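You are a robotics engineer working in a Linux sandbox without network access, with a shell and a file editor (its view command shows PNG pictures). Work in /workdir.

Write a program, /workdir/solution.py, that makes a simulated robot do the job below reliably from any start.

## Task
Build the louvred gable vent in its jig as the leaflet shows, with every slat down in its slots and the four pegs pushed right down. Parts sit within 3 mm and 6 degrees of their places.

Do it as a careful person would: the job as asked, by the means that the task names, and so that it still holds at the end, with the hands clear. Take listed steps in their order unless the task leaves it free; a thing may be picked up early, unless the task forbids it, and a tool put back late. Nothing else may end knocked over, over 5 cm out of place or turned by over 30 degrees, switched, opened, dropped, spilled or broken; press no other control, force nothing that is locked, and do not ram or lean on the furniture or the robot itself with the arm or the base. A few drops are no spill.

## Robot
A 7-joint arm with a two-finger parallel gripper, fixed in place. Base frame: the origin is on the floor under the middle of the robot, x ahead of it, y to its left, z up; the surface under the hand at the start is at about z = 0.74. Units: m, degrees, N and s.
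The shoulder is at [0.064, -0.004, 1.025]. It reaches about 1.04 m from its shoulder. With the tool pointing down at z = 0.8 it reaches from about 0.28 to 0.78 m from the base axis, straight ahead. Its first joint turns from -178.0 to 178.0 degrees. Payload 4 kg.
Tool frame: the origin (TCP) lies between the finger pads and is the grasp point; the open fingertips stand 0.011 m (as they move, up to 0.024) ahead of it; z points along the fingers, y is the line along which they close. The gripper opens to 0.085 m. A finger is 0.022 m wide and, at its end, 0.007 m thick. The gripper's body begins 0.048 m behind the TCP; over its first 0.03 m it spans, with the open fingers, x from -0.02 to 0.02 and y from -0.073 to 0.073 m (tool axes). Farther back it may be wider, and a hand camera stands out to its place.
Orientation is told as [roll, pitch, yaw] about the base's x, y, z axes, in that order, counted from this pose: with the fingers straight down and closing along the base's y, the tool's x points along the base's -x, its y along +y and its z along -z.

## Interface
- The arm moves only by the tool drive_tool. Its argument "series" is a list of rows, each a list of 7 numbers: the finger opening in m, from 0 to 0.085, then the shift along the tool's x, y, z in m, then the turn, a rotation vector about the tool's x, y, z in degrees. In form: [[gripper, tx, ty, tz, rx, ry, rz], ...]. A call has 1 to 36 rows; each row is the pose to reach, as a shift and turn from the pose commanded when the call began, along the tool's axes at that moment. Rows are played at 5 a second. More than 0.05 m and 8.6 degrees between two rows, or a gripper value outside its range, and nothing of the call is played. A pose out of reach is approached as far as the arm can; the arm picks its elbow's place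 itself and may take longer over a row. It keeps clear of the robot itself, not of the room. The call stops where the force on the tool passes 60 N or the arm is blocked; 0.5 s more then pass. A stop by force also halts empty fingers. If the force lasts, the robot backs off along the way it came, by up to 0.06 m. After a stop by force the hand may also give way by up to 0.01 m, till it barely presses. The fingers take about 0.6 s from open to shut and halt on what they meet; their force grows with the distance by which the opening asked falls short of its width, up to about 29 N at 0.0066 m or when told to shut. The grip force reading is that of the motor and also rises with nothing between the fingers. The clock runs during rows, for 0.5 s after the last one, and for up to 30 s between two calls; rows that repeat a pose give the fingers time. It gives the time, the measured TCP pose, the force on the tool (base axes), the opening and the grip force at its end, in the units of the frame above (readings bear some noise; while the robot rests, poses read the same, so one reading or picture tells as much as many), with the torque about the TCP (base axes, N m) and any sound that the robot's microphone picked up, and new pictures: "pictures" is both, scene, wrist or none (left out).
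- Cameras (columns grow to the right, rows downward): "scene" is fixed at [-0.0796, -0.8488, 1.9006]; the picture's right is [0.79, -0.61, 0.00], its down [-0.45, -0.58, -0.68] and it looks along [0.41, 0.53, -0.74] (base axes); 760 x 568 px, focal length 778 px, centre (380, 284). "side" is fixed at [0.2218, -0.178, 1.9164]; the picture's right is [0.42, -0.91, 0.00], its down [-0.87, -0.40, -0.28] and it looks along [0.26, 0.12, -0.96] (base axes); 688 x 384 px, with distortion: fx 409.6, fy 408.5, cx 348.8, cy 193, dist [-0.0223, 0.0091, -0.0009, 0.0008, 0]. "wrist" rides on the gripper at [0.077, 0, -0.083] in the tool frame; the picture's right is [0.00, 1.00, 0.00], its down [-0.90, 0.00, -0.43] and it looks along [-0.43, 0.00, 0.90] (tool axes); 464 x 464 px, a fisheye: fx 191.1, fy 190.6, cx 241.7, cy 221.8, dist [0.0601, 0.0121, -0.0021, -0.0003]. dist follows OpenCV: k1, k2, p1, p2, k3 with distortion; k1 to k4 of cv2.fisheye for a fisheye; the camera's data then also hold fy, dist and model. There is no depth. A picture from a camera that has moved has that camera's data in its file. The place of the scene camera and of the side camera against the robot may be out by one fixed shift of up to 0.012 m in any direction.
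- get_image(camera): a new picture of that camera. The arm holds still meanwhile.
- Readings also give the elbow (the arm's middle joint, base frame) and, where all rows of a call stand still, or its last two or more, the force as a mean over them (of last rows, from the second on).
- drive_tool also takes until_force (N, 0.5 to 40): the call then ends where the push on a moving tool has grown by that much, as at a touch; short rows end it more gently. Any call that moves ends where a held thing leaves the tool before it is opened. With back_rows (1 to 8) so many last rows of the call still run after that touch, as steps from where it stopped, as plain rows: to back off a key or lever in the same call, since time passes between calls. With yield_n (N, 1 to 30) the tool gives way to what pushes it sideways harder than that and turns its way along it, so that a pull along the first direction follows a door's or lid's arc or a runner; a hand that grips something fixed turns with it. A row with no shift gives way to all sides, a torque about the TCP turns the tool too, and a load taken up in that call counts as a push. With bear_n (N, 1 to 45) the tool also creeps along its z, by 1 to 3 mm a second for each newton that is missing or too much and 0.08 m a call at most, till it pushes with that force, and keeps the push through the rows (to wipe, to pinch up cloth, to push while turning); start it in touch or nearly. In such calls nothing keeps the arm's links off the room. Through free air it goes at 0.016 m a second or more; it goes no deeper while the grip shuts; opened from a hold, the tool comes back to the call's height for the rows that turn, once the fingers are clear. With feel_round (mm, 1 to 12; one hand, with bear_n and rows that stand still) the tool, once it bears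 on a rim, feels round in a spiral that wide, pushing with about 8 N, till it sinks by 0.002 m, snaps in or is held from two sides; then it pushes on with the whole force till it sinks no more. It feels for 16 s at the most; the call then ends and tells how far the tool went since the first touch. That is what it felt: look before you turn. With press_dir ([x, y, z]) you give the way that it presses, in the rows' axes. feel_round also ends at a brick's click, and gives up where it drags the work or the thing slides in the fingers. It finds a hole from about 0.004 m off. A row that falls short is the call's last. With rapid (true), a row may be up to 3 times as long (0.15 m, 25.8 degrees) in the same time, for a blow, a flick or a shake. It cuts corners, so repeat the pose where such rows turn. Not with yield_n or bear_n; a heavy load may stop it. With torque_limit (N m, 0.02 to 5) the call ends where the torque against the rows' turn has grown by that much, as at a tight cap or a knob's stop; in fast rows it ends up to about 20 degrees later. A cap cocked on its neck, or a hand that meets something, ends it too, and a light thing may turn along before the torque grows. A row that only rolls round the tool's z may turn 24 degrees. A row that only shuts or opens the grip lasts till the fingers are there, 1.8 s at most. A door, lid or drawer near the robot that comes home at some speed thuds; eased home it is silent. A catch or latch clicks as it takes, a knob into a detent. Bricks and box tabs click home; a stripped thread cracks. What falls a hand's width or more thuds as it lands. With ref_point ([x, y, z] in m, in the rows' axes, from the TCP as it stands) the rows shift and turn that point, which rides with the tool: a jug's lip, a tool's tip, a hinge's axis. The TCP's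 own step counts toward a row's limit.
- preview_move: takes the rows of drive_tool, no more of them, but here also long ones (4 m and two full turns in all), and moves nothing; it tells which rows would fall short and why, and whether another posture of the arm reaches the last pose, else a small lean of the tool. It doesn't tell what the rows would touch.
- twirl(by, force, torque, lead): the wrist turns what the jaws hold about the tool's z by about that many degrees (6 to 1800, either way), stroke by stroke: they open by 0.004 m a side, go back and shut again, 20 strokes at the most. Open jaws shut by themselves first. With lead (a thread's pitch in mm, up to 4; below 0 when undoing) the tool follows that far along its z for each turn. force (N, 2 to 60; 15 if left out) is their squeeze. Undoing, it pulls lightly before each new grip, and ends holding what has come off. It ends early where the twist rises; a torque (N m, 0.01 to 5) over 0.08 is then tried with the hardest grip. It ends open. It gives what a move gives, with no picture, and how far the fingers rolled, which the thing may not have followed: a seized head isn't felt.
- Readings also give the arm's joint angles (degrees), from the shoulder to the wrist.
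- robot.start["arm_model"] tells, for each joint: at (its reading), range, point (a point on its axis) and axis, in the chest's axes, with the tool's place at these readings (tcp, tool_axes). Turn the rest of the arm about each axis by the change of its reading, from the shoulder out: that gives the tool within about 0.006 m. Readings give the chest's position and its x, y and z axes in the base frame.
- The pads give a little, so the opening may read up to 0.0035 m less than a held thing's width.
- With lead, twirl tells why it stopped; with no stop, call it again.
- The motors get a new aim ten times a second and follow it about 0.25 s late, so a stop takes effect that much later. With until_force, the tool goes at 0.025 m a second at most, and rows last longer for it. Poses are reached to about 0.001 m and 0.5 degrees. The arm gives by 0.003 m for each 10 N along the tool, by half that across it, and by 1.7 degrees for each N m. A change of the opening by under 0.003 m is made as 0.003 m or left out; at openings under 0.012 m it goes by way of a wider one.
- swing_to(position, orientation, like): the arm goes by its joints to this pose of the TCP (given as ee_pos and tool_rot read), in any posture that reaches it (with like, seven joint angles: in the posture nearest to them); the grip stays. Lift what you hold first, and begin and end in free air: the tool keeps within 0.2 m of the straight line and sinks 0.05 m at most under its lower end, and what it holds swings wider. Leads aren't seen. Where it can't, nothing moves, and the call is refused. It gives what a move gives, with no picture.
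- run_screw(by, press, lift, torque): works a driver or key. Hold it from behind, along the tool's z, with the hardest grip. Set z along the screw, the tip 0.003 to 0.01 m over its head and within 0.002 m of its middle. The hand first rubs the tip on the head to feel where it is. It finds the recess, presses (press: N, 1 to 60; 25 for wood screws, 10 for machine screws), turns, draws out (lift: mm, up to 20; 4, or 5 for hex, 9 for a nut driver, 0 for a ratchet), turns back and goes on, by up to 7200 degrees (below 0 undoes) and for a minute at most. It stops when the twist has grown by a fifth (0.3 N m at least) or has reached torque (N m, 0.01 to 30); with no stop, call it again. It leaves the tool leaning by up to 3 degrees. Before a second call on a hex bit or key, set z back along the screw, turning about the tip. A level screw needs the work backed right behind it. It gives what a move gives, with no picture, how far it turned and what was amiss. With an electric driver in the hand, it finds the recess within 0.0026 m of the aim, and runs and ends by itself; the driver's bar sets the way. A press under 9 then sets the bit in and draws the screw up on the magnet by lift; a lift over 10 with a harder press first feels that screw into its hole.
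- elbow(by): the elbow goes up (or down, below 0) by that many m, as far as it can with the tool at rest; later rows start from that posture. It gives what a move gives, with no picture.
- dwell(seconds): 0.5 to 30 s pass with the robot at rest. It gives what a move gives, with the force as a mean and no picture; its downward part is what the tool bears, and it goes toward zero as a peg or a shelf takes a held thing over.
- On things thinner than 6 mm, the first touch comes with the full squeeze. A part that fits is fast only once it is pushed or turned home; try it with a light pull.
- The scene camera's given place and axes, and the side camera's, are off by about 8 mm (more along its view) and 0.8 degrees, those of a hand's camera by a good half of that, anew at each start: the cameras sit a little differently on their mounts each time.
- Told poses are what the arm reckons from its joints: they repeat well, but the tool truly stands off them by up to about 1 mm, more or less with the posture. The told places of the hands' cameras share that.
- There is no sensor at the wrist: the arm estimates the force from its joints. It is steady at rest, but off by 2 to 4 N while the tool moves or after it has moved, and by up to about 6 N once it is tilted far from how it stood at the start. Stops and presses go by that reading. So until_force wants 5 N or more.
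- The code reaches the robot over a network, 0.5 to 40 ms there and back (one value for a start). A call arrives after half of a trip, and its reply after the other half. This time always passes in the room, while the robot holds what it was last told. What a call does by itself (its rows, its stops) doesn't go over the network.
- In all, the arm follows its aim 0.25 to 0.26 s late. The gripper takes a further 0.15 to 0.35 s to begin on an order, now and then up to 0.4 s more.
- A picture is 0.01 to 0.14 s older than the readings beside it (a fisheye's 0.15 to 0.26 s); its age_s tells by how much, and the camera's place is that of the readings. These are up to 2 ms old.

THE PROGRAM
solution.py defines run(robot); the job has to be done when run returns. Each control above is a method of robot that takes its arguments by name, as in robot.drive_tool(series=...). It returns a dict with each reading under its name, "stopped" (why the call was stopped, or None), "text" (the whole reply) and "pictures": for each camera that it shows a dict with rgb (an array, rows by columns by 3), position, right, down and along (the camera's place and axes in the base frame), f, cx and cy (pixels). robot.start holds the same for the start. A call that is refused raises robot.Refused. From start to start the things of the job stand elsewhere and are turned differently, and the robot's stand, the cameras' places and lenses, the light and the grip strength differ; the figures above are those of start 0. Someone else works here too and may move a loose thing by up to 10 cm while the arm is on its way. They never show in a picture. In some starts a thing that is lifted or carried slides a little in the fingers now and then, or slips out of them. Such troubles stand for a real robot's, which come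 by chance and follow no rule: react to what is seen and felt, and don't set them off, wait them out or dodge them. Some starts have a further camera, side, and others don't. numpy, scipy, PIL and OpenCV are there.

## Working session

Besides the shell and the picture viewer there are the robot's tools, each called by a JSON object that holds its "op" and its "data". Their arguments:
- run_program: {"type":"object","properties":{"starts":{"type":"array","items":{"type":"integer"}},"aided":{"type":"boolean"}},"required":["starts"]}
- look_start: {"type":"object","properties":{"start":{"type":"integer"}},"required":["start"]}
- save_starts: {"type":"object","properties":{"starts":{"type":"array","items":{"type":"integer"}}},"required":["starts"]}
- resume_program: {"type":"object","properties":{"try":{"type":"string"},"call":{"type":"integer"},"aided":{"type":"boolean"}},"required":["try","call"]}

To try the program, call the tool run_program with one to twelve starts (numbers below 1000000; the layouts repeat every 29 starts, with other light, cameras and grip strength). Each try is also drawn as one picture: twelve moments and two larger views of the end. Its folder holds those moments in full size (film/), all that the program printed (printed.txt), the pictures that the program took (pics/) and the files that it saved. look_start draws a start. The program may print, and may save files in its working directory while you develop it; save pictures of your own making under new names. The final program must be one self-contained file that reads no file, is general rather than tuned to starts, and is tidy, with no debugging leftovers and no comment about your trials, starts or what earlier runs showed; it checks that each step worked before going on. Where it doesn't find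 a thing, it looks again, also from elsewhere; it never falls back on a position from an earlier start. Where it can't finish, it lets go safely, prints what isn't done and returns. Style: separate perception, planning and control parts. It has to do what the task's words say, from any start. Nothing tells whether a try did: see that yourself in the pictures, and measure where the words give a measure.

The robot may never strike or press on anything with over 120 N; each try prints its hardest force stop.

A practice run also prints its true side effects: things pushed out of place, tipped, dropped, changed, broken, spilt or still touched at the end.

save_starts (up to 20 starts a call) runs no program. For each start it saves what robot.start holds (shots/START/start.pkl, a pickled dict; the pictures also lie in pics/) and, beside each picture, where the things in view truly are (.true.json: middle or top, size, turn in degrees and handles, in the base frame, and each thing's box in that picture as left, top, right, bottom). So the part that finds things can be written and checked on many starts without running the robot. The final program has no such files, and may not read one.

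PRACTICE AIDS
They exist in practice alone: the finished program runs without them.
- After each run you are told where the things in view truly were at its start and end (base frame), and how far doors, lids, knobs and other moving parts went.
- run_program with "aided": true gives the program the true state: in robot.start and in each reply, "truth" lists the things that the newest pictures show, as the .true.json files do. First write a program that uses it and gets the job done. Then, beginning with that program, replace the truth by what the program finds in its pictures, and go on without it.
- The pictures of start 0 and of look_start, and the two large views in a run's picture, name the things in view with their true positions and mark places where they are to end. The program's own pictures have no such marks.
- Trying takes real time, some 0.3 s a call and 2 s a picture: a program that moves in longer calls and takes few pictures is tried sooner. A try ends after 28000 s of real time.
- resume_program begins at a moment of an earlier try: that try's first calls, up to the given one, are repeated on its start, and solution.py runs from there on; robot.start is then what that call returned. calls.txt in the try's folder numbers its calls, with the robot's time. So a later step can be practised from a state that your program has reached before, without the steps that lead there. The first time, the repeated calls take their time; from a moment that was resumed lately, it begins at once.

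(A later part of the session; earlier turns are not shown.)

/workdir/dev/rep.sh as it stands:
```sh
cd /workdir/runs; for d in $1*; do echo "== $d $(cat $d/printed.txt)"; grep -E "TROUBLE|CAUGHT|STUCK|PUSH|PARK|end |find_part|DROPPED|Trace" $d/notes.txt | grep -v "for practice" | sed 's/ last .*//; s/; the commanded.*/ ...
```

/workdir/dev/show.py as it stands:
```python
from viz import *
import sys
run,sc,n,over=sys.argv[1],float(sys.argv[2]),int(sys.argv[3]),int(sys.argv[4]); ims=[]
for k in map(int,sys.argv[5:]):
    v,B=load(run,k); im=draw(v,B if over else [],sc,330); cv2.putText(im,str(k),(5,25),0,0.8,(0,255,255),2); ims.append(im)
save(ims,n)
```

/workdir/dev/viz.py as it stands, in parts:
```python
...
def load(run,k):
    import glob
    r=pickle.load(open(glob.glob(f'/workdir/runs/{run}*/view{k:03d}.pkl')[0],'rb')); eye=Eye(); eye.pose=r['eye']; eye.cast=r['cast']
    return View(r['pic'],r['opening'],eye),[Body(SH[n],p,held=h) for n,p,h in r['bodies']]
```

{"op": "run_program", "data": {"starts": [100,104,110,101,102,105], "aided": true}}

```text
start 100: the program ran to its end; ended at 1652 s after 481 calls; force stops 0; side effects: none; picture: runs/019_start100/film.png
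truly, at the start (base frame, m): front jamb middle [0.378, -0.052, 0.765], turned -99.0 degrees; louvre slat middle [0.677, 0.424, 0.776], turned -118.0 degrees; louvre slat middle [0.66, 0.392, 0.776], turned -118.0 degrees; louvre slat middle [0.644, 0.36, 0.776], turned -118.0 degrees; louvre slat middle [0.627, 0.328, 0.776], turned -118.0 degrees; louvre slat middle [0.61, 0.296, 0.776], turned -118.0 degrees; louvre slat middle [0.593, 0.265, 0.776], turned -118.0 degrees; notched rail middle [0.547, -0.25, 0.765], turned -15.0 degrees; notched rail middle [0.502, -0.327, 0.765], turned 6.0 degrees; cover strip middle [0.459, -0.398, 0.747], turned -1.0 degrees; cover strip middle [0.482, -0.501, 0.747], turned 1.0 degrees; tall peg middle [0.426, 0.319, 0.79], turned -116.0 degrees; tall peg middle [0.41, 0.287, 0.79], turned -116.0 degrees; tall peg middle [0.395, 0.254, 0.79], turned -116.0 degrees; tall peg middle [0.379, 0.222, 0.79], turned -116.0 degrees; narrow peg block middle [0.402, 0.27, 0.756], turned -116.0 degrees
truly, at the end (base frame, m): front jamb middle [0.458, -0.03, 0.777], turned -90.0 degrees; louvre slat middle [0.676, 0.443, 0.776], turned -117.0 degrees; louvre slat middle [0.66, 0.411, 0.776], turned -117.0 degrees; louvre slat middle [0.537, 0.069, 0.777], turned 90.0 degrees; louvre slat middle [0.628, 0.281, 0.79], turned -117.0 degrees; louvre slat middle [0.616, 0.313, 0.776], turned -117.0 degrees; louvre slat middle [0.596, 0.28, 0.776], turned -117.0 degrees; notched rail middle [0.547, -0.25, 0.765], turned -15.0 degrees; notched rail middle [0.502, -0.327, 0.765], turned 6.0 degrees; cover strip middle [0.459, -0.398, 0.747], turned -1.0 degrees; cover strip middle [0.482, -0.501, 0.747], turned 1.0 degrees; tall peg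 middle [0.426, 0.319, 0.79], turned -116.0 degrees; tall peg middle [0.41, 0.287, 0.79], turned -116.0 degrees; tall peg middle [0.395, 0.254, 0.79], turned -116.0 degrees; tall peg middle [0.379, 0.222, 0.79], turned -116.0 degrees; slat block middle [0.641, 0.36, 0.753], turned -117.0 degrees
Not done: slat 2 and all steps after it, because the arm was stopped on its way.

start 104: the program ran to its end; ended at 1809 s after 555 calls; force stops 0; side effects: none; picture: runs/019_start104/film.png
truly, at the start (base frame, m): front jamb middle [0.427, 0.273, 0.765], turned -38.0 degrees; louvre slat middle [0.251, 0.696, 0.776], turned -46.0 degrees; louvre slat middle [0.276, 0.67, 0.776], turned -46.0 degrees; louvre slat middle [0.301, 0.644, 0.776], turned -46.0 degrees; louvre slat middle [0.326, 0.618, 0.776], turned -46.0 degrees; louvre slat middle [0.351, 0.592, 0.776], turned -46.0 degrees; louvre slat middle [0.376, 0.567, 0.776], turned -46.0 degrees; notched rail middle [0.679, 0.241, 0.765], turned 50.0 degrees; notched rail middle [0.712, 0.184, 0.765], turned 42.0 degrees; cover strip middle [0.734, 0.13, 0.747], turned 45.0 degrees; cover strip middle [0.853, 0.055, 0.747], turned 42.0 degrees; tall peg middle [0.15, 0.533, 0.79], turned -37.0 degrees; tall peg middle [0.179, 0.511, 0.79], turned -37.0 degrees; tall peg middle [0.208, 0.49, 0.79], turned -37.0 degrees; tall peg middle [0.236, 0.468, 0.79], turned -37.0 degrees; narrow peg block middle [0.193, 0.501, 0.756], turned -37.0 degrees
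truly, at the end (base frame, m): front jamb middle [0.451, 0.339, 0.777], turned -45.0 degrees; louvre slat middle [0.215, 0.712, 0.776], turned -47.0 degrees; louvre slat middle [0.243, 0.689, 0.776], turned -47.0 degrees; louvre slat middle [0.436, 0.463, 0.777], turned -45.0 degrees; louvre slat middle [0.339, 0.602, 0.79], turned -47.0 degrees; louvre slat middle [0.326, 0.621, 0.776], turned -47.0 degrees; louvre slat middle [0.355, 0.595, 0.776], turned -47.0 degrees; notched rail middle [0.679, 0.241, 0.765], turned 50.0 degrees; notched rail middle [0.712, 0.184, 0.765], turned 42.0 degrees; cover strip middle [0.734, 0.13, 0.747], turned 45.0 degrees; cover strip middle [0.853, 0.055, 0.747], turned 42.0 degrees; tall peg middle [0.15, 0.533, 0.79], turned -37.0 degrees; tall peg middle [0.179, 0.511, 0.79], turned -37.0 degrees; tall peg middle [0.208, 0.49, 0.79], turned -37.0 degrees; tall peg middle [0.236, 0.468, 0.79], turned -37.0 degrees; slat block middle [0.29, 0.66, 0.753], turned -47.0 degrees
Not done: slat 2 and all steps after it, because the fingers missed it.

start 110: the program ran to its end; ended at 1014 s after 413 calls; force stops 0; side effects: none; picture: runs/019_start110/film.png
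truly, at the start (base frame, m): front jamb middle [0.225, 0.372, 0.765], turned 133.0 degrees; louvre slat middle [0.283, 0.658, 0.776], turned -67.0 degrees; louvre slat middle [0.297, 0.625, 0.776], turned -67.0 degrees; louvre slat middle [0.311, 0.592, 0.776], turned -67.0 degrees; louvre slat middle [0.325, 0.559, 0.776], turned -67.0 degrees; louvre slat middle [0.338, 0.526, 0.776], turned -67.0 degrees; louvre slat middle [0.352, 0.492, 0.776], turned -67.0 degrees; notched rail middle [0.485, 0.175, 0.765], turned -56.0 degrees; notched rail middle [0.733, 0.193, 0.765], turned 23.0 degrees; cover strip middle [0.762, 0.079, 0.747], turned 44.0 degrees; cover strip middle [0.823, -0.005, 0.747], turned -141.0 degrees; tall peg middle [0.19, 0.505, 0.79], turned -52.0 degrees; tall peg middle [0.213, 0.476, 0.79], turned -52.0 degrees; tall peg middle [0.235, 0.448, 0.79], turned -52.0 degrees; tall peg middle [0.257, 0.42, 0.79], turned -52.0 degrees; back jamb middle [0.595, 0.412, 0.777], turned -45.0 degrees
truly, at the end (base frame, m): front jamb middle [0.486, 0.303, 0.777], turned -45.0 degrees; louvre slat middle [0.605, 0.293, 0.777], turned -45.0 degrees; louvre slat middle [0.578, 0.32, 0.777], turned -45.0 degrees; louvre slat middle [0.551, 0.347, 0.777], turned -45.0 degrees; louvre slat middle [0.524, 0.374, 0.777], turned -45.0 degrees; louvre slat middle [0.498, 0.401, 0.777], turned -45.0 degrees; louvre slat middle [0.471, 0.428, 0.777], turned 135.0 degrees; notched rail middle [0.172, 0.43, 0.841], turned -138.0 degrees; notched rail middle [0.64, 0.259, 0.777], turned 45.0 degrees; cover strip middle [0.762, 0.079, 0.747], turned 44.0 degrees; cover strip middle [0.823, -0.005, 0.747], turned -141.0 degrees; tall peg middle [0.19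, 0.505, 0.79], turned -52.0 degrees; tall peg middle [0.213, 0.476, 0.79], turned -52.0 degrees; tall peg middle [0.235, 0.448, 0.79], turned -52.0 degrees; tall peg middle [0.257, 0.42, 0.79], turned -52.0 degrees; narrow peg block middle [0.224, 0.462, 0.756], turned -52.0 degrees
Not done: rail 2 and all steps after it, because the arm was stopped on its way.

start 101: the program ran to its end; ended at 1391 s after 618 calls; force stops 0; side effects: none; picture: runs/019_start101/film.png
truly, at the start (base frame, m): front jamb middle [0.448, 0.2, 0.765], turned -44.0 degrees; louvre slat middle [0.174, 0.764, 0.776], turned -66.0 degrees; louvre slat middle [0.189, 0.731, 0.776], turned -66.0 degrees; louvre slat middle [0.204, 0.699, 0.776], turned -66.0 degrees; louvre slat middle [0.218, 0.666, 0.776], turned -66.0 degrees; louvre slat middle [0.233, 0.633, 0.776], turned -66.0 degrees; louvre slat middle [0.248, 0.6, 0.776], turned -66.0 degrees; notched rail middle [0.557, 0.269, 0.765], turned 17.0 degrees; notched rail middle [0.685, 0.214, 0.765], turned 54.0 degrees; cover strip middle [0.847, 0.2, 0.747], turned -134.0 degrees; cover strip middle [0.695, 0.125, 0.747], turned 45.0 degrees; tall peg middle [0.122, 0.566, 0.79], turned -64.0 degrees; tall peg middle [0.137, 0.534, 0.79], turned -64.0 degrees; tall peg middle [0.153, 0.501, 0.79], turned -64.0 degrees; tall peg middle [0.169, 0.469, 0.79], turned -64.0 degrees; back jamb middle [0.489, 0.518, 0.777], turned -45.0 degrees
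truly, at the end (base frame, m): front jamb middle [0.381, 0.409, 0.777], turned -45.0 degrees; louvre slat middle [0.5, 0.4, 0.777], turned -45.0 degrees; louvre slat middle [0.472, 0.426, 0.777], turned -45.0 degrees; louvre slat middle [0.446, 0.454, 0.777], turned -45.0 degrees; louvre slat middle [0.419, 0.481, 0.777], turned -45.0 degrees; louvre slat middle [0.393, 0.508, 0.777], turned -45.0 degrees; louvre slat middle [0.366, 0.535, 0.777], turned -45.0 degrees; notched rail middle [0.336, 0.563, 0.777], turned 45.0 degrees; notched rail middle [0.534, 0.365, 0.777], turned 45.0 degrees; cover strip middle [0.382, 0.41, 0.81], turned -45.0 degrees; cover strip middle [0.489, 0.519, 0.81], turned 135.0 degrees; tall peg middle [0.588, 0.419, 0.794], turned -60.0 degrees; tall peg middle [0.39, 0.617, 0.794], turned 15.0 degrees; tall peg middle [0.48, 0.311, 0.795], turned -60.0 degrees; tall peg middle [0.282, 0.508, 0.795], turned -91.0 degrees; narrow peg block middle [0.146, 0.518, 0.756], turned -64.0 degrees

start 102: the program ran to its end; ended at 1285 s after 429 calls; force stops 0; side effects: none; picture: runs/019_start102/film.png
truly, at the start (base frame, m): front jamb middle [0.321, -0.27, 0.765], turned -83.0 degrees; louvre slat middle [0.508, 0.233, 0.776], turned -66.0 degrees; louvre slat middle [0.523, 0.201, 0.776], turned -66.0 degrees; louvre slat middle [0.538, 0.168, 0.776], turned -66.0 degrees; louvre slat middle [0.552, 0.135, 0.776], turned -66.0 degrees; louvre slat middle [0.567, 0.102, 0.776], turned -66.0 degrees; louvre slat middle [0.582, 0.069, 0.776], turned -66.0 degrees; notched rail middle [0.524, -0.406, 0.765], turned 169.0 degrees; notched rail middle [0.604, -0.486, 0.765], turned -9.0 degrees; cover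 strip middle [0.508, -0.711, 0.747], turned -9.0 degrees; cover strip middle [0.448, -0.567, 0.747], turned -2.0 degrees; tall peg middle [0.335, 0.095, 0.79], turned -78.0 degrees; tall peg middle [0.343, 0.06, 0.79], turned -78.0 degrees; tall peg middle [0.35, 0.024, 0.79], turned -78.0 degrees; tall peg middle [0.358, -0.011, 0.79], turned -78.0 degrees; slat block middle [0.545, 0.151, 0.753], turned -66.0 degrees
truly, at the end (base frame, m): front jamb middle [0.458, -0.181, 0.777], turned -90.0 degrees; louvre slat middle [0.525, 0.177, 0.79], turned -66.0 degrees; louvre slat middle [0.522, 0.202, 0.776], turned -66.0 degrees; louvre slat middle [0.538, 0.166, 0.776], turned -66.0 degrees; louvre slat middle [0.552, 0.135, 0.776], turned -66.0 degrees; louvre slat middle [0.567, 0.102, 0.776], turned -66.0 degrees; louvre slat middle [0.582, 0.069, 0.776], turned -66.0 degrees; notched rail middle [0.526, -0.406, 0.765], turned 169.0 degrees; notched rail middle [0.604, -0.486, 0.765], turned -9.0 degrees; cover strip middle [0.508, -0.711, 0.747], turned -9.0 degrees; cover strip middle [0.448, -0.567, 0.747], turned -2.0 degrees; tall peg middle [0.335, 0.095, 0.79], turned -78.0 degrees; tall peg middle [0.343, 0.06, 0.79], turned -78.0 degrees; tall peg middle [0.35, 0.024, 0.79], turned -78.0 degrees; tall peg middle [0.358, -0.011, 0.79], turned -78.0 degrees; back jamb middle [0.612, -0.18, 0.777], turned -90.0 degrees
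Not done: slat 1 and all steps after it, because the fingers missed it.

start 105: the program ran to its end; ended at 885 s after 416 calls; force stops 0; side effects: none; picture: runs/019_start105/film.png
truly, at the start (base frame, m): front jamb middle [0.385, 0.209, 0.765], turned -52.0 degrees; louvre slat middle [0.212, 0.697, 0.776], turned -46.0 degrees; louvre slat middle [0.237, 0.671, 0.776], turned -46.0 degrees; louvre slat middle [0.262, 0.645, 0.776], turned -46.0 degrees; louvre slat middle [0.287, 0.619, 0.776], turned -46.0 degrees; louvre slat middle [0.311, 0.593, 0.776], turned -46.0 degrees; louvre slat middle [0.336, 0.567, 0.776], turned -46.0 degrees; notched rail middle [0.617, 0.116, 0.765], turned 33.0 degrees; notched rail middle [0.696, 0.079, 0.765], turned 43.0 degrees; cover strip middle [0.77, 0.06, 0.747], turned 39.0 degrees; cover strip middle [0.829, -0.063, 0.747], turned -140.0 degrees; tall peg middle [0.127, 0.457, 0.79], turned -24.0 degrees; tall peg middle [0.16, 0.442, 0.79], turned -24.0 degrees; tall peg middle [0.193, 0.427, 0.79], turned -24.0 degrees; tall peg middle [0.226, 0.413, 0.79], turned -24.0 degrees; narrow peg block middle [0.177, 0.435, 0.756], turned -24.0 degrees
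truly, at the end (base frame, m): front jamb middle [0.451, 0.268, 0.777], turned -45.0 degrees; louvre slat middle [0.395, 0.541, 0.744], turned 156.0 degrees; louvre slat middle [0.544, 0.286, 0.777], turned -45.0 degrees; louvre slat middle [0.516, 0.312, 0.777], turned -45.0 degrees; louvre slat middle [0.49, 0.34, 0.777], turned -45.0 degrees; louvre slat middle [0.463, 0.366, 0.777], turned -45.0 degrees; louvre slat middle [0.436, 0.393, 0.777], turned -45.0 degrees; notched rail middle [0.617, 0.116, 0.765], turned 33.0 degrees; notched rail middle [0.696, 0.079, 0.765], turned 43.0 degrees; cover strip middle [0.77, 0.06, 0.747], turned 39.0 degrees; cover strip middle [0.829, -0.063, 0.747], turned -140.0 degrees; tall peg middle [0.127, 0.457, 0.79], turned -24.0 degrees; tall peg middle [0.16, 0.442, 0.79], turned -24.0 degrees; tall peg middle [0.193, 0.427, 0.79], turned -24.0 degrees; tall peg middle [0.226, 0.413, 0.79], turned -24.0 degrees; back jamb middle [0.56, 0.377, 0.777], turned -45.0 degrees
Not done: slat 6 and all steps after it, because the fingers missed it.
```

```bash
cd /workdir/dev; bash rep.sh 019 26
```

```text
== 019_start100 Not done: slat 2 and all steps after it, because the arm was stopped on its way.
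c42 v17 DROPPED at row 7 [458.6 -23.1 835.8 h-90.20 t160.10]
c51 v21   find_part front jamb 0.864 [458.0 -29.9 777.1 h-89.82 t0.01]
c75 v29 TROUBLE it is not where it was | None
c109 v39 TROUBLE it is not where it was | None
c128 v46 DROPPED at row 6 [627.7 245.4 903.3 h127.90 t171.78]
c137 v50   find_part slat 0.254 [610.7 297.6 776.0 h151.86 t2.19]
c151 v57   find_part slat 0.274 [610.2 297.2 775.9 h151.99 t3.71]
c165 v64   find_part slat 0.252 [610.6 297.1 775.9 h152.03 t3.53]
c171 v66 TROUBLE it is not where it was | None
c180 v70   find_part slat 0.258 [620.7 258.1 793.7 h-30.65 t0.35]
c194 v77   find_part slat 0.214 [618.4 255.1 778.1 h151.69 t155.88]
c208 v84   find_part slat 0.219 [623.3 261.8 769.2 h149.69 t169.32]
c216 v86 TROUBLE the fingers missed it | None
c225 v90   find_part slat 0.211 [622.6 260.6 766.4 h150.30 t12.07]
c239 v97   find_part slat 0.215 [620.1 255.7 783.9 h153.23 t17.26]
c253 v104   find_part slat 0.198 [621.3 260.5 786.8 h-26.74 t27.08]
c261 v106 TROUBLE the fingers missed it | None
c270 v110   find_part slat 0.237 [622.3 264.7 789.7 h152.26 t144.24]
c284 v117   find_part slat 0.229 [622.1 264.6 789.9 h152.43 t35.96]
c298 v124   find_part slat 0.231 [622.5 262.1 768.8 h148.93 t10.42]
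c306 v126 TROUBLE the fingers missed it | None
c315 v130   find_part slat 0.405 [621.4 266.3 789.7 h152.27 t140.92]
c329 v137   find_part slat 0.389 [619.1 261.3 787.0 h152.24 t25.36]
c343 v144   find_part slat 0.234 [616.1 256.3 793.6 h152.77 t0.08]
c348 v146 TROUBLE it is not where it was | None
c357 v150   find_part slat 0.332 [620.4 263.6 788.8 h152.32 t31.32]
== 019_start101 
c42 v17 DROPPED at row 6 [454.5 264.6 900.8 h136.00 t160.40]
c51 v21   find_part front jamb 0.894 [395.4 219.8 752.1 h-50.82 t89.99]
c60 v24 PARK [505.8 144.6 904.0 h136.31 t90.00]
c215 v60 DROPPED at row 4 [204.0 739.4 904.0 h28.20 t160.25]
c224 v64   find_part slat 0.712 [174.7 763.5 775.5 h24.28 t0.16]
c259 v72 DROPPED at row 3 [668.2 230.6 916.3 h52.50 t170.10]
c268 v76   find_part rail 0.924 [686.0 212.5 764.6 h53.58 t0.00]
c321 v94 TROUBLE it is not where it was | None
c330 v98   find_part cover strip 0.849 [754.7 175.4 747.3 h45.11 t0.00]
c337 v100 TROUBLE the fingers missed it | None
c353 v106 TROUBLE the fingers missed it | None
c369 v112 TROUBLE the fingers missed it | None
c385 v118 TROUBLE the fingers missed it | None
c401 v124 TROUBLE the fingers missed it | None
c421 v131 DROPPED at row 7 [683.1 315.0 879.1 h77.10 t171.10]
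c430 v135   find_part cover strip 0.963 [701.0 292.6 747.3 h70.26 t0.00]
c547 v165 DROPPED at row 6 [258.8 503.5 946.2 h-45.90 t179.43]
c556 v169   find_part peg 0.616 [207.1 501.2 746.0 h82.90 t90.05]
c565 v172 PARK [505.8 144.6 746.0 h136.31 t90.00]
c592 v179   STUCK down 50.5 [-1.7, -1.5, 9.6]
c598 v180   STUCK down 50.4 [-1.2, 0.1, 8.9]
c604 v181   STUCK down 50 [-2.0, -1.0, 9.7]
c618 v182 end 1.39e+03 139 MB 268
== 019_start102 Not done: slat 1 and all steps after it, because the fingers missed it.
c42 v17 DROPPED at row 8 [406.6 -219.6 900.9 h-87.00 t159.90]
c51 v21   find_part front jamb 0.842 [391.6 -238.5 757.7 h-93.86 t75.59]
c60 v24 PARK [310.0 -190.9 904.0 h52.40 t90.00]
c98 v35 DROPPED at row 7 [530.4 159.9 901.0 h19.60 t171.79]
c107 v39   find_part slat 0.282 [536.3 160.6 768.0 h24.50 t0.09]
c121 v46   find_part slat 0.494 [562.1 -68.2 779.4 h-84.45 t1.95]
c123 v47 TROUBLE it is not where it was | None
c131 v51   find_part slat 0.472 [548.2 -191.7 780.0 h-88.87 t0.37]
c145 v58   find_part slat 0.451 [526.8 -102.6 780.0 h-87.99 t0.00]
c154 v60 TROUBLE the fingers missed it | None
c163 v64   find_part slat 0.509 [566.8 -202.7 779.9 h-89.35 t0.01]
c177 v71   find_part slat 0.505 [566.9 -173.8 780.0 h-88.96 t0.52]
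c186 v73 TROUBLE the fingers missed it | None
c195 v77   find_part slat 0.54 [583.4 -144.2 780.0 h-88.72 t0.00]
c209 v84   find_part slat 0.448 [571.1 -194.9 780.1 h-89.88 t1.51]
c223 v91   find_part slat 0.456 [529.6 -178.2 779.9 h-88.23 t0.00]
c232 v93 TROUBLE the fingers missed it | None
c241 v97   find_part slat 0.487 [578.5 -227.1 780.0 h-88.97 t0.57]
c255 v104   find_part slat 0.475 [576.2 -234.9 780.0 h-89.23 t0.37]
c264 v106 TROUBLE the fingers missed it | None
c273 v110   find_part slat 0.458 [576.2 -241.0 779.9 h-88.63 t0.37]
c287 v117   find_part slat 0.523 [573.9 -247.2 780.1 h-89.71 t1.23]
c296 v119 TROUBLE the fingers missed it | None
c305 v123   find_part slat 0.491 [573.2 -240.3 780.0 h-89.87 t1.23]
c319 v130   find_part slat 0.491 [573.2 -240.3 780.0 h-89.87 t1.23]
c328 v132 TROUBLE the fingers missed it | None
== 019_start104 Not done: slat 2 and all steps after it, because the fingers missed it.
c42 v17 DROPPED at row 9 [445.9 343.8 837.0 h-44.90 t160.30]
c51 v21   find_part front jamb 0.89 [406.3 264.0 752.0 h-45.46 t90.00]
c60 v24 PARK [363.2 321.5 904.0 h7.34 t90.00]
c90 v33 TROUBLE it is not where it was | None
c132 v45 DROPPED at row 8 [397.7 538.7 903.1 h47.30 t165.50]
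c141 v49   find_part slat 0.542 [362.0 568.9 790.0 h45.78 t143.83]
c141 v49   find_part slat 0.527 [362.3 568.9 791.1 h-134.76 t142.96]
c155 v56   find_part slat 0.359 [361.2 569.9 790.1 h45.84 t38.13]
c155 v56   find_part slat 0.378 [372.9 562.9 775.5 h-134.46 t0.01]
c169 v63   find_part slat 0.61 [361.9 569.1 789.7 h45.94 t35.94]
c169 v63   find_part slat 0.326 [341.3 594.1 806.0 h-135.00 t53.32]
c178 v65 TROUBLE the fingers missed it | None
c187 v69   find_part slat 0.507 [348.9 596.8 776.7 h-134.18 t7.29]
c201 v76   find_part slat 0.29 [365.1 572.5 839.9 h-132.67 t1.83]
c215 v83   find_part slat 0.351 [353.2 589.1 816.3 h-134.82 t88.51]
c224 v85 TROUBLE the fingers missed it | None
c233 v89   find_part slat 0.325 [351.0 584.7 815.5 h-133.39 t89.36]
c247 v96   find_part slat 0.21 [356.9 575.7 788.1 h-133.89 t28.76]
c261 v103   find_part slat 0.522 [355.3 577.3 789.7 h-133.83 t145.64]
c270 v105 TROUBLE the fingers missed it | None
c288 v111 TROUBLE the fingers missed it | None
c306 v117 TROUBLE the fingers missed it | None
c324 v123 TROUBLE the fingers missed it | None
c333 v127   find_part slat 0.228 [360.3 573.3 788.1 h47.24 t37.33]
c347 v134   find_part slat 0.27 [365.0 579.3 788.1 h48.18 t37.79]
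c361 v141   find_part slat 0.339 [359.1 587.0 785.1 h46.43 t91.51]
== 019_start105 Not done: slat 6 and all steps after it, because the fingers missed it.
c42 v17 DROPPED at row 8 [444.8 274.0 836.0 h-44.90 t159.70]
c51 v21   find_part front jamb 0.885 [451.2 267.3 777.1 h-45.04 t0.00]
c81 v31 TROUBLE it slipped out of the fingers | stopped in row 4: the held thing left the tool
c90 v35   find_part slat 0.78 [336.7 566.8 775.9 h43.35 t0.27]
c216 v63 DROPPED at row 3 [232.2 685.1 911.2 h43.70 t176.25]
c225 v67   find_part slat 0.748 [217.8 702.3 775.3 h43.71 t0.21]
c235 v70 TROUBLE it slipped out of the fingers | stopped in row 17: the held thing left the tool
c244 v74   find_part slat 0.637 [484.6 348.0 806.1 h42.88 t90.02]
c253 v76 TROUBLE the fingers missed it | None
c271 v82 TROUBLE the fingers missed it | None
c289 v88 TROUBLE the fingers missed it | None
c307 v94 TROUBLE the fingers missed it | None
c325 v100 TROUBLE the fingers missed it | None
c343 v106 TROUBLE the fingers missed it | None
c361 v112 TROUBLE the fingers missed it | None
c379 v118 TROUBLE the fingers missed it | None
c397 v124 TROUBLE the fingers missed it | None
c415 v130 TROUBLE the fingers missed it | None
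c415 v130 TROUBLE the fingers missed it | None
c416 v130 end 885 148 MB 258
== 019_start110 Not done: rail 2 and all steps after it, because the arm was stopped on its way.
c42 v17 DROPPED at row 3 [231.2 365.1 936.2 h132.50 t154.90]
c51 v21   find_part front jamb 0.817 [226.5 372.7 764.9 h132.33 t0.00]
c84 v31 DROPPED at row 10 [427.9 438.7 907.0 h32.90 t159.56]
c93 v35   find_part slat 0.681 [370.2 477.3 768.1 h35.91 t119.08]
c105 v38 PARK [279.0 313.5 812.0 h-92.35 t90.00]
c284 v80 DROPPED at row 7 [492.5 232.4 908.0 h105.30 t173.25]
c293 v84   find_part rail 0.821 [485.9 225.3 757.8 h-47.13 t75.94]
c302 v87 PARK [170.6 431.2 840.6 h-137.35 t90.00]
c313 v89 TROUBLE the arm was stopped on its way | None
c324 v93 TROUBLE the arm was stopped on its way | None
c335 v97 TROUBLE the arm was stopped on its way | None
c346 v101 TROUBLE the arm was stopped on its way | None
c357 v105 TROUBLE the arm was stopped on its way | None
c368 v109 TROUBLE the arm was stopped on its way | None
c379 v113 TROUBLE the arm was stopped on its way | None
c390 v117 TROUBLE the arm was stopped on its way | None
c401 v121 TROUBLE the arm was stopped on its way | None
c412 v125 TROUBLE the arm was stopped on its way | None
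c412 v125 TROUBLE the arm was stopped on its way | None
c413 v125 end 1.01e+03 123 MB 254
```

```bash
cd /workdir/runs/019_start110; sed -n '/c302 v87 PARK/,/c326/p' notes.txt | cut -c1-170; sed -n '309,314p' trace.txt | sed 's/chest position.*//' | cut -c1-640; cd ../019_start101;  sed -n '/c321 v94 TROUBLE/,/c421/p' notes.txt | cut -c1-170 | head -24; sed -n '334,337p' trace.txt | sed 's/joint angles.*//' | cut -c1-440
```

```text
c302 v87 PARK [170.6 431.2 840.6 h-137.35 t90.00] [170.6 431.2 840.6 | 102.38 39.96 -102.38]
c305 v88   aim 0.865 [0.1 -0.1 -0.0 | 0.18 0.05 0.07] bite 13.4
c307 v89   aim 0.778 [-0.1 0.1 -0.0 | 0.10 -0.02 -0.13] bite 13.5
c308 v89   down 0.278 [-1.5, -0.6, -0.8]
c310 v89   interim move 43.5
c310 v89 rail 2 rail [170.6 431.2 840.6 h-137.35 t90.00] cost 0.2 hold [-6.0 0.0 30.5 | 178.46 -0.00 23.49] 0.044 0
c313 v89 TROUBLE the arm was stopped on its way | None
c322 v93   confirm peg block 4 0.966 [-0.2 -0.1 0.1 | 0.00 0.00 -0.07]
c322 v93   confirm rail 4 0.838 [-0.3 1.2 -0.6 | 0.74 -0.00 -0.00]
c322 v93 rail 2 rail [171.8 430.8 840.9 h171.69 t90.00] cost 0.2 hold [-6.0 0.0 30.5 | 178.46 -0.00 23.49] 0.044 0
c324 v93 TROUBLE the arm was stopped on its way | None
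c333 v97   confirm peg block 4 0.956 [0.1 -0.2 0.1 | 0.00 0.00 0.08]
c333 v97   confirm rail 4 0.86 [-0.1 0.0 0.2 | 0.02 -0.00 -0.00]
c333 v97 rail 2 rail [171.7 430.6 841.0 h166.94 t90.00] cost 0.2 hold [-6.0 0.0 30.5 | 178.46 -0.00 23.49] 0.044 0
c335 v97 TROUBLE the arm was stopped on its way | None
c344 v101   confirm peg block 4 0.957 [0.0 0.0 0.0 | 0.00 0.00 -0.06]
c344 v101   confirm rail 4 0.849 [-0.1 -0.1 -0.0 | 0.06 -0.00 -0.00]
c344 v101 rail 2 rail [171.7 430.7 841.1 h176.25 t89.99] cost 0.2 hold [-6.0 0.0 30.5 | 178.46 -0.00 23.49] 0.044 0
c346 v101 TROUBLE the arm was stopped on its way | None
c355 v105   confirm peg block 4 0.959 [0.0 0.0 -0.0 | 0.00 0.00 -0.05]
c355 v105   confirm rail 4 0.861 [-0.2 -0.0 -0.0 | 0.03 -0.00 -0.00]
c355 v105 rail 2 rail [171.7 430.7 841.2 h174.64 t89.99] cost 0.2 hold [-6.0 0.0 30.5 | 178.46 -0.00 23.49] 0.044 0
c357 v105 TROUBLE the arm was stopped on its way | None
c366 v109   confirm peg block 4 0.958 [0.1 0.0 0.0 | -0.00 0.00 0.06]
c366 v109   confirm rail 4 0.872 [-0.1 0.2 0.1 | -0.14 -0.00 -0.00]
c366 v109 rail 2 rail [171.7 430.6 841.3 h177.37 t89.99] cost 0.2 hold [-6.0 0.0 30.5 | 178.46 -0.00 23.49] 0.044 0
c368 v109 TROUBLE the arm was stopped on its way | None
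c377 v113   confirm peg block 4 0.961 [-0.1 0.0 -0.0 | 0.00 0.00 -0.01]
c377 v113   confirm rail 4 0.874 [-0.1 -0.1 0.0 | 0.01 -0.00 -0.00]
c377 v113 rail 2 rail [171.7 430.6 841.4 h-177.08 t89.98] cost 0.2 hold [-6.0 0.0 30.5 | 178.46 -0.00 23.49] 0.044 0
c379 v113 TROUBLE the arm was stopped on its way | None
c388 v117   confirm peg block 4 0.964 [-0.1 -0.1 -0.0 | 0.00 0.00 0.00]
c388 v117   confirm rail 4 0.877 [0.0 -0.1 0.1 | 0.11 -0.00 -0.00]
c388 v117 rail 2 rail [171.5 430.6 841.4 h-179.43 t89.98] cost 0.2 hold [-6.0 0.0 30.5 | 178.46 -0.00 23.49] 0.044 0
c390 v117 TROUBLE the arm was stopped on its way | None
c399 v121   confirm peg block 4 0.962 [0.1 0.1 -0.0 | -0.00 -0.00 0.04]
c399 v121   confirm rail 4 0.874 [-0.0 0.1 -0.0 | -0.21 -0.00 -0.00]
c399 v121 rail 2 rail [171.6 430.6 841.4 h179.46 t89.98] cost 0.2 hold [-6.0 0.0 30.5 | 178.46 -0.00 23.49] 0.044 0
c401 v121 TROUBLE the arm was stopped on its way | None
c410 v125   confirm peg block 4 0.955 [-0.1 0.1 0.1 | 0.00 -0.00 -0.00]
c410 v125   confirm rail 4 0.864 [-0.0 -0.1 -0.1 | 0.13 -0.00 -0.00]
c410 v125 rail 2 rail [171.6 430.7 841.4 h176.64 t89.98] cost 0.2 hold [-6.0 0.0 30.5 | 178.46 -0.00 23.49] 0.044 0
c412 v125 TROUBLE the arm was stopped on its way | None
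c412 v125 TROUBLE the arm was stopped on its way | None
c412 v125 == after drop rail 2 65
c413 v125 end 1.01e+03 123 MB 254
309 drive_tool {'series': ([0.057, 0.0, 0.0, 0.0, 0.0, 0.0, 0.0], 3)} -> clock: 764.3; ee_pos: [0.1846, 0.4161, 0.8672]; tool_rot: [0.0, -74.7, 133.0]; force: [-1.8, -0.4, -0.6]; mean force: [-1.59, -0.44, -0.57]; ft_torque: [0.0, 0.34, -0.02]; opening: 0.0575; grip_force: 0.0; joint angles: [8.6, 62.3, -31.7, 117.0, -62.5, 50.7, -16.8]; elbow: [0.4281, 0.0489, 1.223]; joints allow a turn about the tool's z of: [170.0, -310.0]; 
310 drive_tool {'series': ([0.057, 0.0104, 0.0, -0.0386, 0.0, 0.0, 0.0], 5)} -> clock: 765.9; ee_pos: [0.2123, 0.3864, 0.8671]; tool_rot: [-0.2, -74.6, 133.2]; force: [-0.1, -1.2, -0.9]; ft_torque: [0.07, 0.4, 0.01]; opening: 0.0575; grip_force: 0.1; joint angles: [5.1, 61.3, -28.6, 115.1, -57.0, 55.7, -19.3]; elbow: [0.427, 0.026, 1.2291]; joints allow a turn about the tool's z of: [170.0, -310.0]; 
311 drive_tool {'series': ([0.044, 0.0, 0.0, 0.0, 0.0, 0.0, 0.0], 3)} -> clock: 767.4; ee_pos: [0.2122, 0.3865, 0.8672]; tool_rot: [-0.2, -74.6, 133.1]; force: [-0.2, -1.2, -0.9]; mean force: [-0.17, -1.16, -0.88]; ft_torque: [0.06, 0.41, 0.0]; opening: 0.0445; grip_force: 0.1; joint angles: [5.1, 61.3, -28.6, 115.1, -57.0, 55.7, -19.3]; elbow: [0.427, 0.027, 1.23]; joints allow a turn about the tool's z of: [170.0, -310.0]; 
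312 drive_tool {'series': ([0.044, -0.0726, 0.241, -0.0222, -92.2655, -3.8486, -106.6119], 36)} -> clock: 775.2; ee_pos: [0.037, 0.2216, 0.9429]; tool_rot: [-23.7, -12.8, -74.0]; force: [-2.2, 0.5, -0.5]; ft_torque: [-0.12, 0.05, 0.07]; opening: 0.0445; grip_force: 0.0; joint angles: [31.3, 23.3, -57.8, 118.6, 0.3, 67.4, 13.0]; elbow: [0.2031, 0.0771, 1.413]; joints allow a turn about the tool's z of: [210.0, -260.0]; 
313 drive_tool {'series': ([0.044, 0.1001, 0.048, -0.013, -68.5805, -40.0395, -103.2096], 36)} -> clock: 781.4; ee_pos: [0.0434, 0.2736, 0.9382]; tool_rot: [-0.8, -14.6, 22.1]; force: [-0.5, 0.8, -0.3]; ft_torque: [-0.14, -0.12, -0.29]; opening: 0.0445; grip_force: 0.0; joint angles: [44.1, 19.4, -80.1, 125.8, 38.6, 61.4, 55.5]; elbow: [0.164, 0.0851, 1.4239]; out of reach, approached as far as the arm can: row 28 (row 28: the arm would meet the robot's body; short by 0.003 m and 2.0 degrees); joints allow a turn about the tool's z of: [10.0, -10.0]; 
314 drive_tool {'series': ([0.044, -0.2053, 0.0141, -0.0079, 16.6625, 7.9643, 135.0394], 36)} -> clock: 789.2; ee_pos: [0.2208, 0.3607, 0.9965]; tool_rot: [0.0, 0.1, -114.1]; force: [-0.9, 0.4, -1.8]; ft_torque: [-0.14, -0.16, 0.06]; opening: 0.0445; grip_force: 0.1; joint angles: [33.9, 19.7, -42.9, 97.9, 14.4, 67.9, -14.7]; elbow: [0.179, 0.0712, 1.422]; joints allow a turn about the tool's z of: [170.0, -240.0]; 
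c321 v94 TROUBLE it is not where it was | None
c330 v98   confirm cover strip 4 0.399 NO
c330 v98   find_group cover strip 1 0.849 [754.7 175.4 747.3 h45.11 t0.00]
c330 v98   find_part cover strip 0.849 [754.7 175.4 747.3 h45.11 t0.00] last [695.2 124.9 747.2 h44.98 t0.00]
c330 v98 cover strip 1 cover strip [754.7 175.4 747.3 h45.11 t0.00] cost 1.81 hold [-3.9 0.0 18.3 | 179.32 -0.00 15.69] 0.046 0
c332 v99   confirm cover strip 1 0.953 [0.1 -0.1 0.0 | 0.00 -0.00 -0.02]
c335 v100   confirm cover strip 2 0.978 [-0.4 0.1 -0.1 | 0.00 -0.00 0.04]
c337 v100 TROUBLE the fingers missed it | None
c346 v104   confirm cover strip 4 0.988 [-0.0 0.0 0.1 | -0.00 -0.00 -0.00]
c346 v104   confirm cover strip 4 0.932 [0.3 0.1 0.0 | -0.00 -0.00 -0.01]
c346 v104 cover strip 1 cover strip [754.6 175.5 747.3 h45.12 t0.00] cost 1.85 hold [-3.9 0.0 18.3 | 179.32 -0.00 15.69] 0.046 0
c348 v105   confirm cover strip 1 0.955 [-0.5 -0.2 0.0 | 0.00 0.00 -0.04]
c351 v106   confirm cover strip 2 0.979 [0.1 0.0 0.0 | -0.00 0.00 0.02]
c353 v106 TROUBLE the fingers missed it | None
c362 v110   confirm cover strip 4 0.988 [0.1 -0.4 0.0 | -0.00 -0.00 0.02]
c362 v110   confirm cover strip 4 0.935 [0.4 -0.1 -0.1 | -0.00 -0.00 0.03]
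c362 v110 cover strip 1 cover strip [754.8 175.3 747.3 h45.12 t0.00] cost 1.86 hold [-3.9 0.0 18.3 | 179.32 -0.00 15.69] 0.046 0
c364 v111   confirm cover strip 1 0.948 [0.2 0.0 -0.0 | 0.00 0.00 -0.03]
c367 v112   confirm cover strip 2 0.976 [-0.3 0.2 -0.1 | 0.00 -0.00 0.05]
c369 v112 TROUBLE the fingers missed it | None
c378 v116   confirm cover strip 4 0.987 [0.2 -0.1 0.2 | -0.00 0.00 0.01]
c378 v116   confirm cover strip 4 0.935 [0.0 -0.2 0.1 | 0.00 -0.00 -0.02]
c378 v116 cover strip 1 cover strip [754.6 175.2 747.3 h45.13 t0.00] cost 1.89 hold [-3.9 0.0 18.3 | 179.32 -0.00 15.69] 0.046 0
c380 v117   confirm cover strip 1 0.952 [0.0 -0.2 -0.0 | -0.00 0.00 -0.03]
334 drive_tool {'series': ([0.046, 0.0721, -0.0009, 0.0366, 0.2161, 10.0994, -0.1738], 8)} -> clock: 802.8; ee_pos: [0.7518, 0.1726, 0.8055]; tool_rot: [-0.1, 9.9, -134.9]; force: [-1.1, 1.0, -1.3]; ft_torque: [-0.16, -0.34, -0.06]; opening: 0.0465; grip_force: 0.0; 
335 drive_tool {'series': ([0.046, 0.0, 0.0, 0.0, 0.0, 0.0, 0.0], 1), 'pictures': 'wrist'} -> clock: 803.5; ee_pos: [0.7516, 0.1726, 0.8052]; tool_rot: [-0.1, 9.9, -134.9]; force: [-1.0, 1.1, -1.7]; mean force: [-1.01, 1.03, -1.72]; ft_torque: [-0.15, -0.33, -0.07]; opening: 0.0465; grip_force: 0.0; 
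336 drive_tool {'series': ([0.046, -0.0072, 0.0001, 0.0394, -0.0944, 0.0995, -0.0315], 9), 'until_force': 8} -> clock: 806.0; ee_pos: [0.7525, 0.1725, 0.771]; tool_rot: [-0.1, 9.9, -134.9]; force: [0.0, -2.6, 1.6]; ft_torque: [0.42, -0.01, 0.02]; opening: 0.0465; grip_force: 0.2; 
337 drive_tool {'series': ([0.046, 0.006, -0.0, -0.034, 0.0, 0.0, 0.0], 4)} -> clock: 807.4; ee_pos: [0.7518, 0.1716, 0.8055]; tool_rot: [-0.1, 9.9, -134.9]; force: [-0.1, 3.0, -1.3]; ft_torque: [-0.28, -0.08, 0.0]; opening: 0.0465; grip_force: 0.1; 
```

```bash
cd /workdir/runs/019_start101; grep -n "until_force': 8" trace.txt | sed -n '/^33[0-9]/,/^42/p' | sed 's/joint angles.*chest axes[^;]*;//; s/drive_tool//' | cut -c1-420 | head -8; python3 - <<'E'
import pickle
for k in (100,104,106,110,112,118,124,130,131):
    r=pickle.load(open(f'view{k:03d}.pkl','rb'))
    print(k,[(t['centre'],t['yaw']) for t in r['truth'] if 'strip' in t['name']])
E
sed -n '/c401 v124/,/c421/p' notes.txt | cut -c1-150; cd /workdir/dev; python3 show.py 019_start101 2 2 1 100 99
```

```text
336:336  {'series': ([0.046, -0.0072, 0.0001, 0.0394, -0.0944, 0.0995, -0.0315], 9), 'until_force': 8} -> clock: 806.0; ee_pos: [0.7525, 0.1725, 0.771]; tool_rot: [-0.1, 9.9, -134.9]; force: [0.0, -2.6, 1.6]; ft_torque: [0.42, -0.01, 0.02]; opening: 0.0465; grip_force: 0.2;  stopped in row 9: the force on the tool changed by as much as was asked; the commanded pose now lies on the row's line, as far along as the tool
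352:352  {'series': ([0.046, -0.0062, 0.0, 0.0384, 0.1156, 0.3005, -0.0891], 9), 'until_force': 8} -> clock: 830.0; ee_pos: [0.7517, 0.1723, 0.7707]; tool_rot: [0.2, 10.3, -135.0]; force: [0.1, -1.3, 0.8]; ft_torque: [0.16, -0.03, 0.0]; opening: 0.0465; grip_force: 0.1;  stopped in row 9: the force on the tool changed by as much as was asked; the commanded pose now lies on the row's line, as far along as the tool got
368:368  {'series': ([0.046, -0.0072, -0.0009, 0.039, 0.1084, -0.0985, -0.0476], 9), 'until_force': 8} -> clock: 855.6; ee_pos: [0.7521, 0.173, 0.7708]; tool_rot: [0.2, 10.0, -134.9]; force: [-1.9, -0.7, 2.2]; ft_torque: [0.11, -0.36, 0.0]; opening: 0.0465; grip_force: 0.1;  stopped in row 9: the force on the tool changed by as much as was asked; the commanded pose now lies on the row's line, as far along as the tool
384:384  {'series': ([0.046, -0.0067, 0.0003, 0.0389, -0.3931, 0.1024, -0.0395], 9), 'until_force': 8} -> clock: 879.5; ee_pos: [0.7521, 0.1726, 0.7707]; tool_rot: [0.1, 10.3, -134.8]; force: [-1.9, -0.7, 2.5]; ft_torque: [0.2, -0.29, 0.0]; opening: 0.0465; grip_force: 0.0;  stopped in row 9: the force on the tool changed by as much as was asked; the commanded pose now lies on the row's line, as far along as the tool
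400:400  {'series': ([0.046, -0.0075, -0.0005, 0.0395, 0.0397, 0.1032, -0.2268], 9), 'until_force': 8} -> clock: 904.0; ee_pos: [0.7519, 0.1726, 0.7708]; tool_rot: [0.3, 10.1, -135.1]; force: [0.3, -1.7, 1.0]; ft_torque: [0.38, -0.21, 0.02]; opening: 0.0465; grip_force: 0.0;  stopped in row 9: the force on the tool changed by as much as was asked; the commanded pose now lies on the row's line, as far along as the too
416:416  {'series': ([0.046, -0.0067, 0.0004, 0.0402, -0.5065, -0.097, 0.036], 9), 'until_force': 8} -> clock: 927.4; ee_pos: [0.7511, 0.1723, 0.7641]; tool_rot: [0.2, 10.0, -134.7]; force: [-0.1, -1.2, 0.3]; ft_torque: [0.23, -0.14, 0.14]; opening: 0.0465; grip_force: 0.0; joint angles: [8.5, 65.5, -8.6, 49.8, 3.0, 56.5, 32.3]; elbow: [0.4391, 0.0508, 1.2]; joints allow a turn about the tool's z of: [230.0, -160.0];
436:436  {'series': ([0.052, -0.0068, -0.0006, 0.0393, 0.2011, 0.0007, -0.0075], 9), 'until_force': 8} -> clock: 959.0; ee_pos: [0.6985, 0.2884, 0.766]; tool_rot: [0.2, 10.0, -109.8]; force: [-1.6, 0.0, -0.6]; ft_torque: [-0.03, -0.42, 0.14]; opening: 0.0524; grip_force: 0.1; joint angles: [15.7, 65.6, -14.4, 50.5, 6.7, 58.1, 45.9]; elbow: [0.4301, 0.0981, 1.2001]; joints allow a turn about the tool's z of: [250.0, -
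454:454  {'series': ([0.052, -0.017, -0.0, 0.0366, 0.0409, 0.1034, -0.0883], 9), 'until_force': 8} -> clock: 989.4; ee_pos: [0.8425, 0.1916, 0.7664]; tool_rot: [0.0, 24.9, -133.4]; force: [-0.7, -2.3, -0.1]; ft_torque: [0.43, -0.31, -0.03]; opening: 0.0521; grip_force: 0.0; joint angles: [3.8, 73.9, -15.8, 35.5, -1.1, 51.9, 41.4]; elbow: [0.4629, 0.0211, 1.143]; joints allow a turn about the tool's z of: [230.0, -140
100 [([0.847, 0.2, 0.747], -134.0), ([0.754, 0.176, 0.747], 45.0)]
104 [([0.847, 0.2, 0.747], -134.0), ([0.754, 0.176, 0.747], 45.0)]
106 [([0.847, 0.2, 0.747], -134.0), ([0.754, 0.176, 0.747], 45.0)]
110 [([0.847, 0.2, 0.747], -134.0), ([0.754, 0.176, 0.747], 45.0)]
112 [([0.847, 0.2, 0.747], -134.0), ([0.754, 0.176, 0.747], 45.0)]
118 [([0.848, 0.2, 0.747], -134.0), ([0.754, 0.176, 0.747], 45.0)]
124 [([0.848, 0.2, 0.747], -134.0), ([0.754, 0.176, 0.747], 45.0)]
130 [([0.848, 0.2, 0.747], -134.0), ([0.754, 0.176, 0.747], 45.0)]
131 [([0.849, 0.199, 0.747], -133.0), ([0.754, 0.175, 0.748], 45.0)]
c401 v124 TROUBLE the fingers missed it | None
c410 v128   confirm cover strip 4 0.987 [0.0 -0.1 -0.3 | 0.00 -0.00 0.01]
c410 v128   confirm cover strip 4 0.934 [0.3 0.2 -0.2 | -0.00 0.00 0.01]
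c410 v128 cover strip 1 cover strip [754.6 175.4 747.0 h45.14 t0.00] cost 1.86 hold [-3.9 0.0 18.3 | 179.32 -0.00 15.69] 0.046 0
c412 v129   confirm cover strip 1 0.955 [-0.4 0.2 0.0 | 0.00 0.00 -0.06]
c415 v130   confirm cover strip 2 0.979 [0.3 -0.1 0.1 | -0.00 -0.00 -0.02]
c419 v131   held 0.0319 [-0.2 -0.1 0.8 | 0.01 0.15 0.15]
c421 v131 DROPPED at row 7 [683.1 315.0 879.1 h77.10 t171.10]
```

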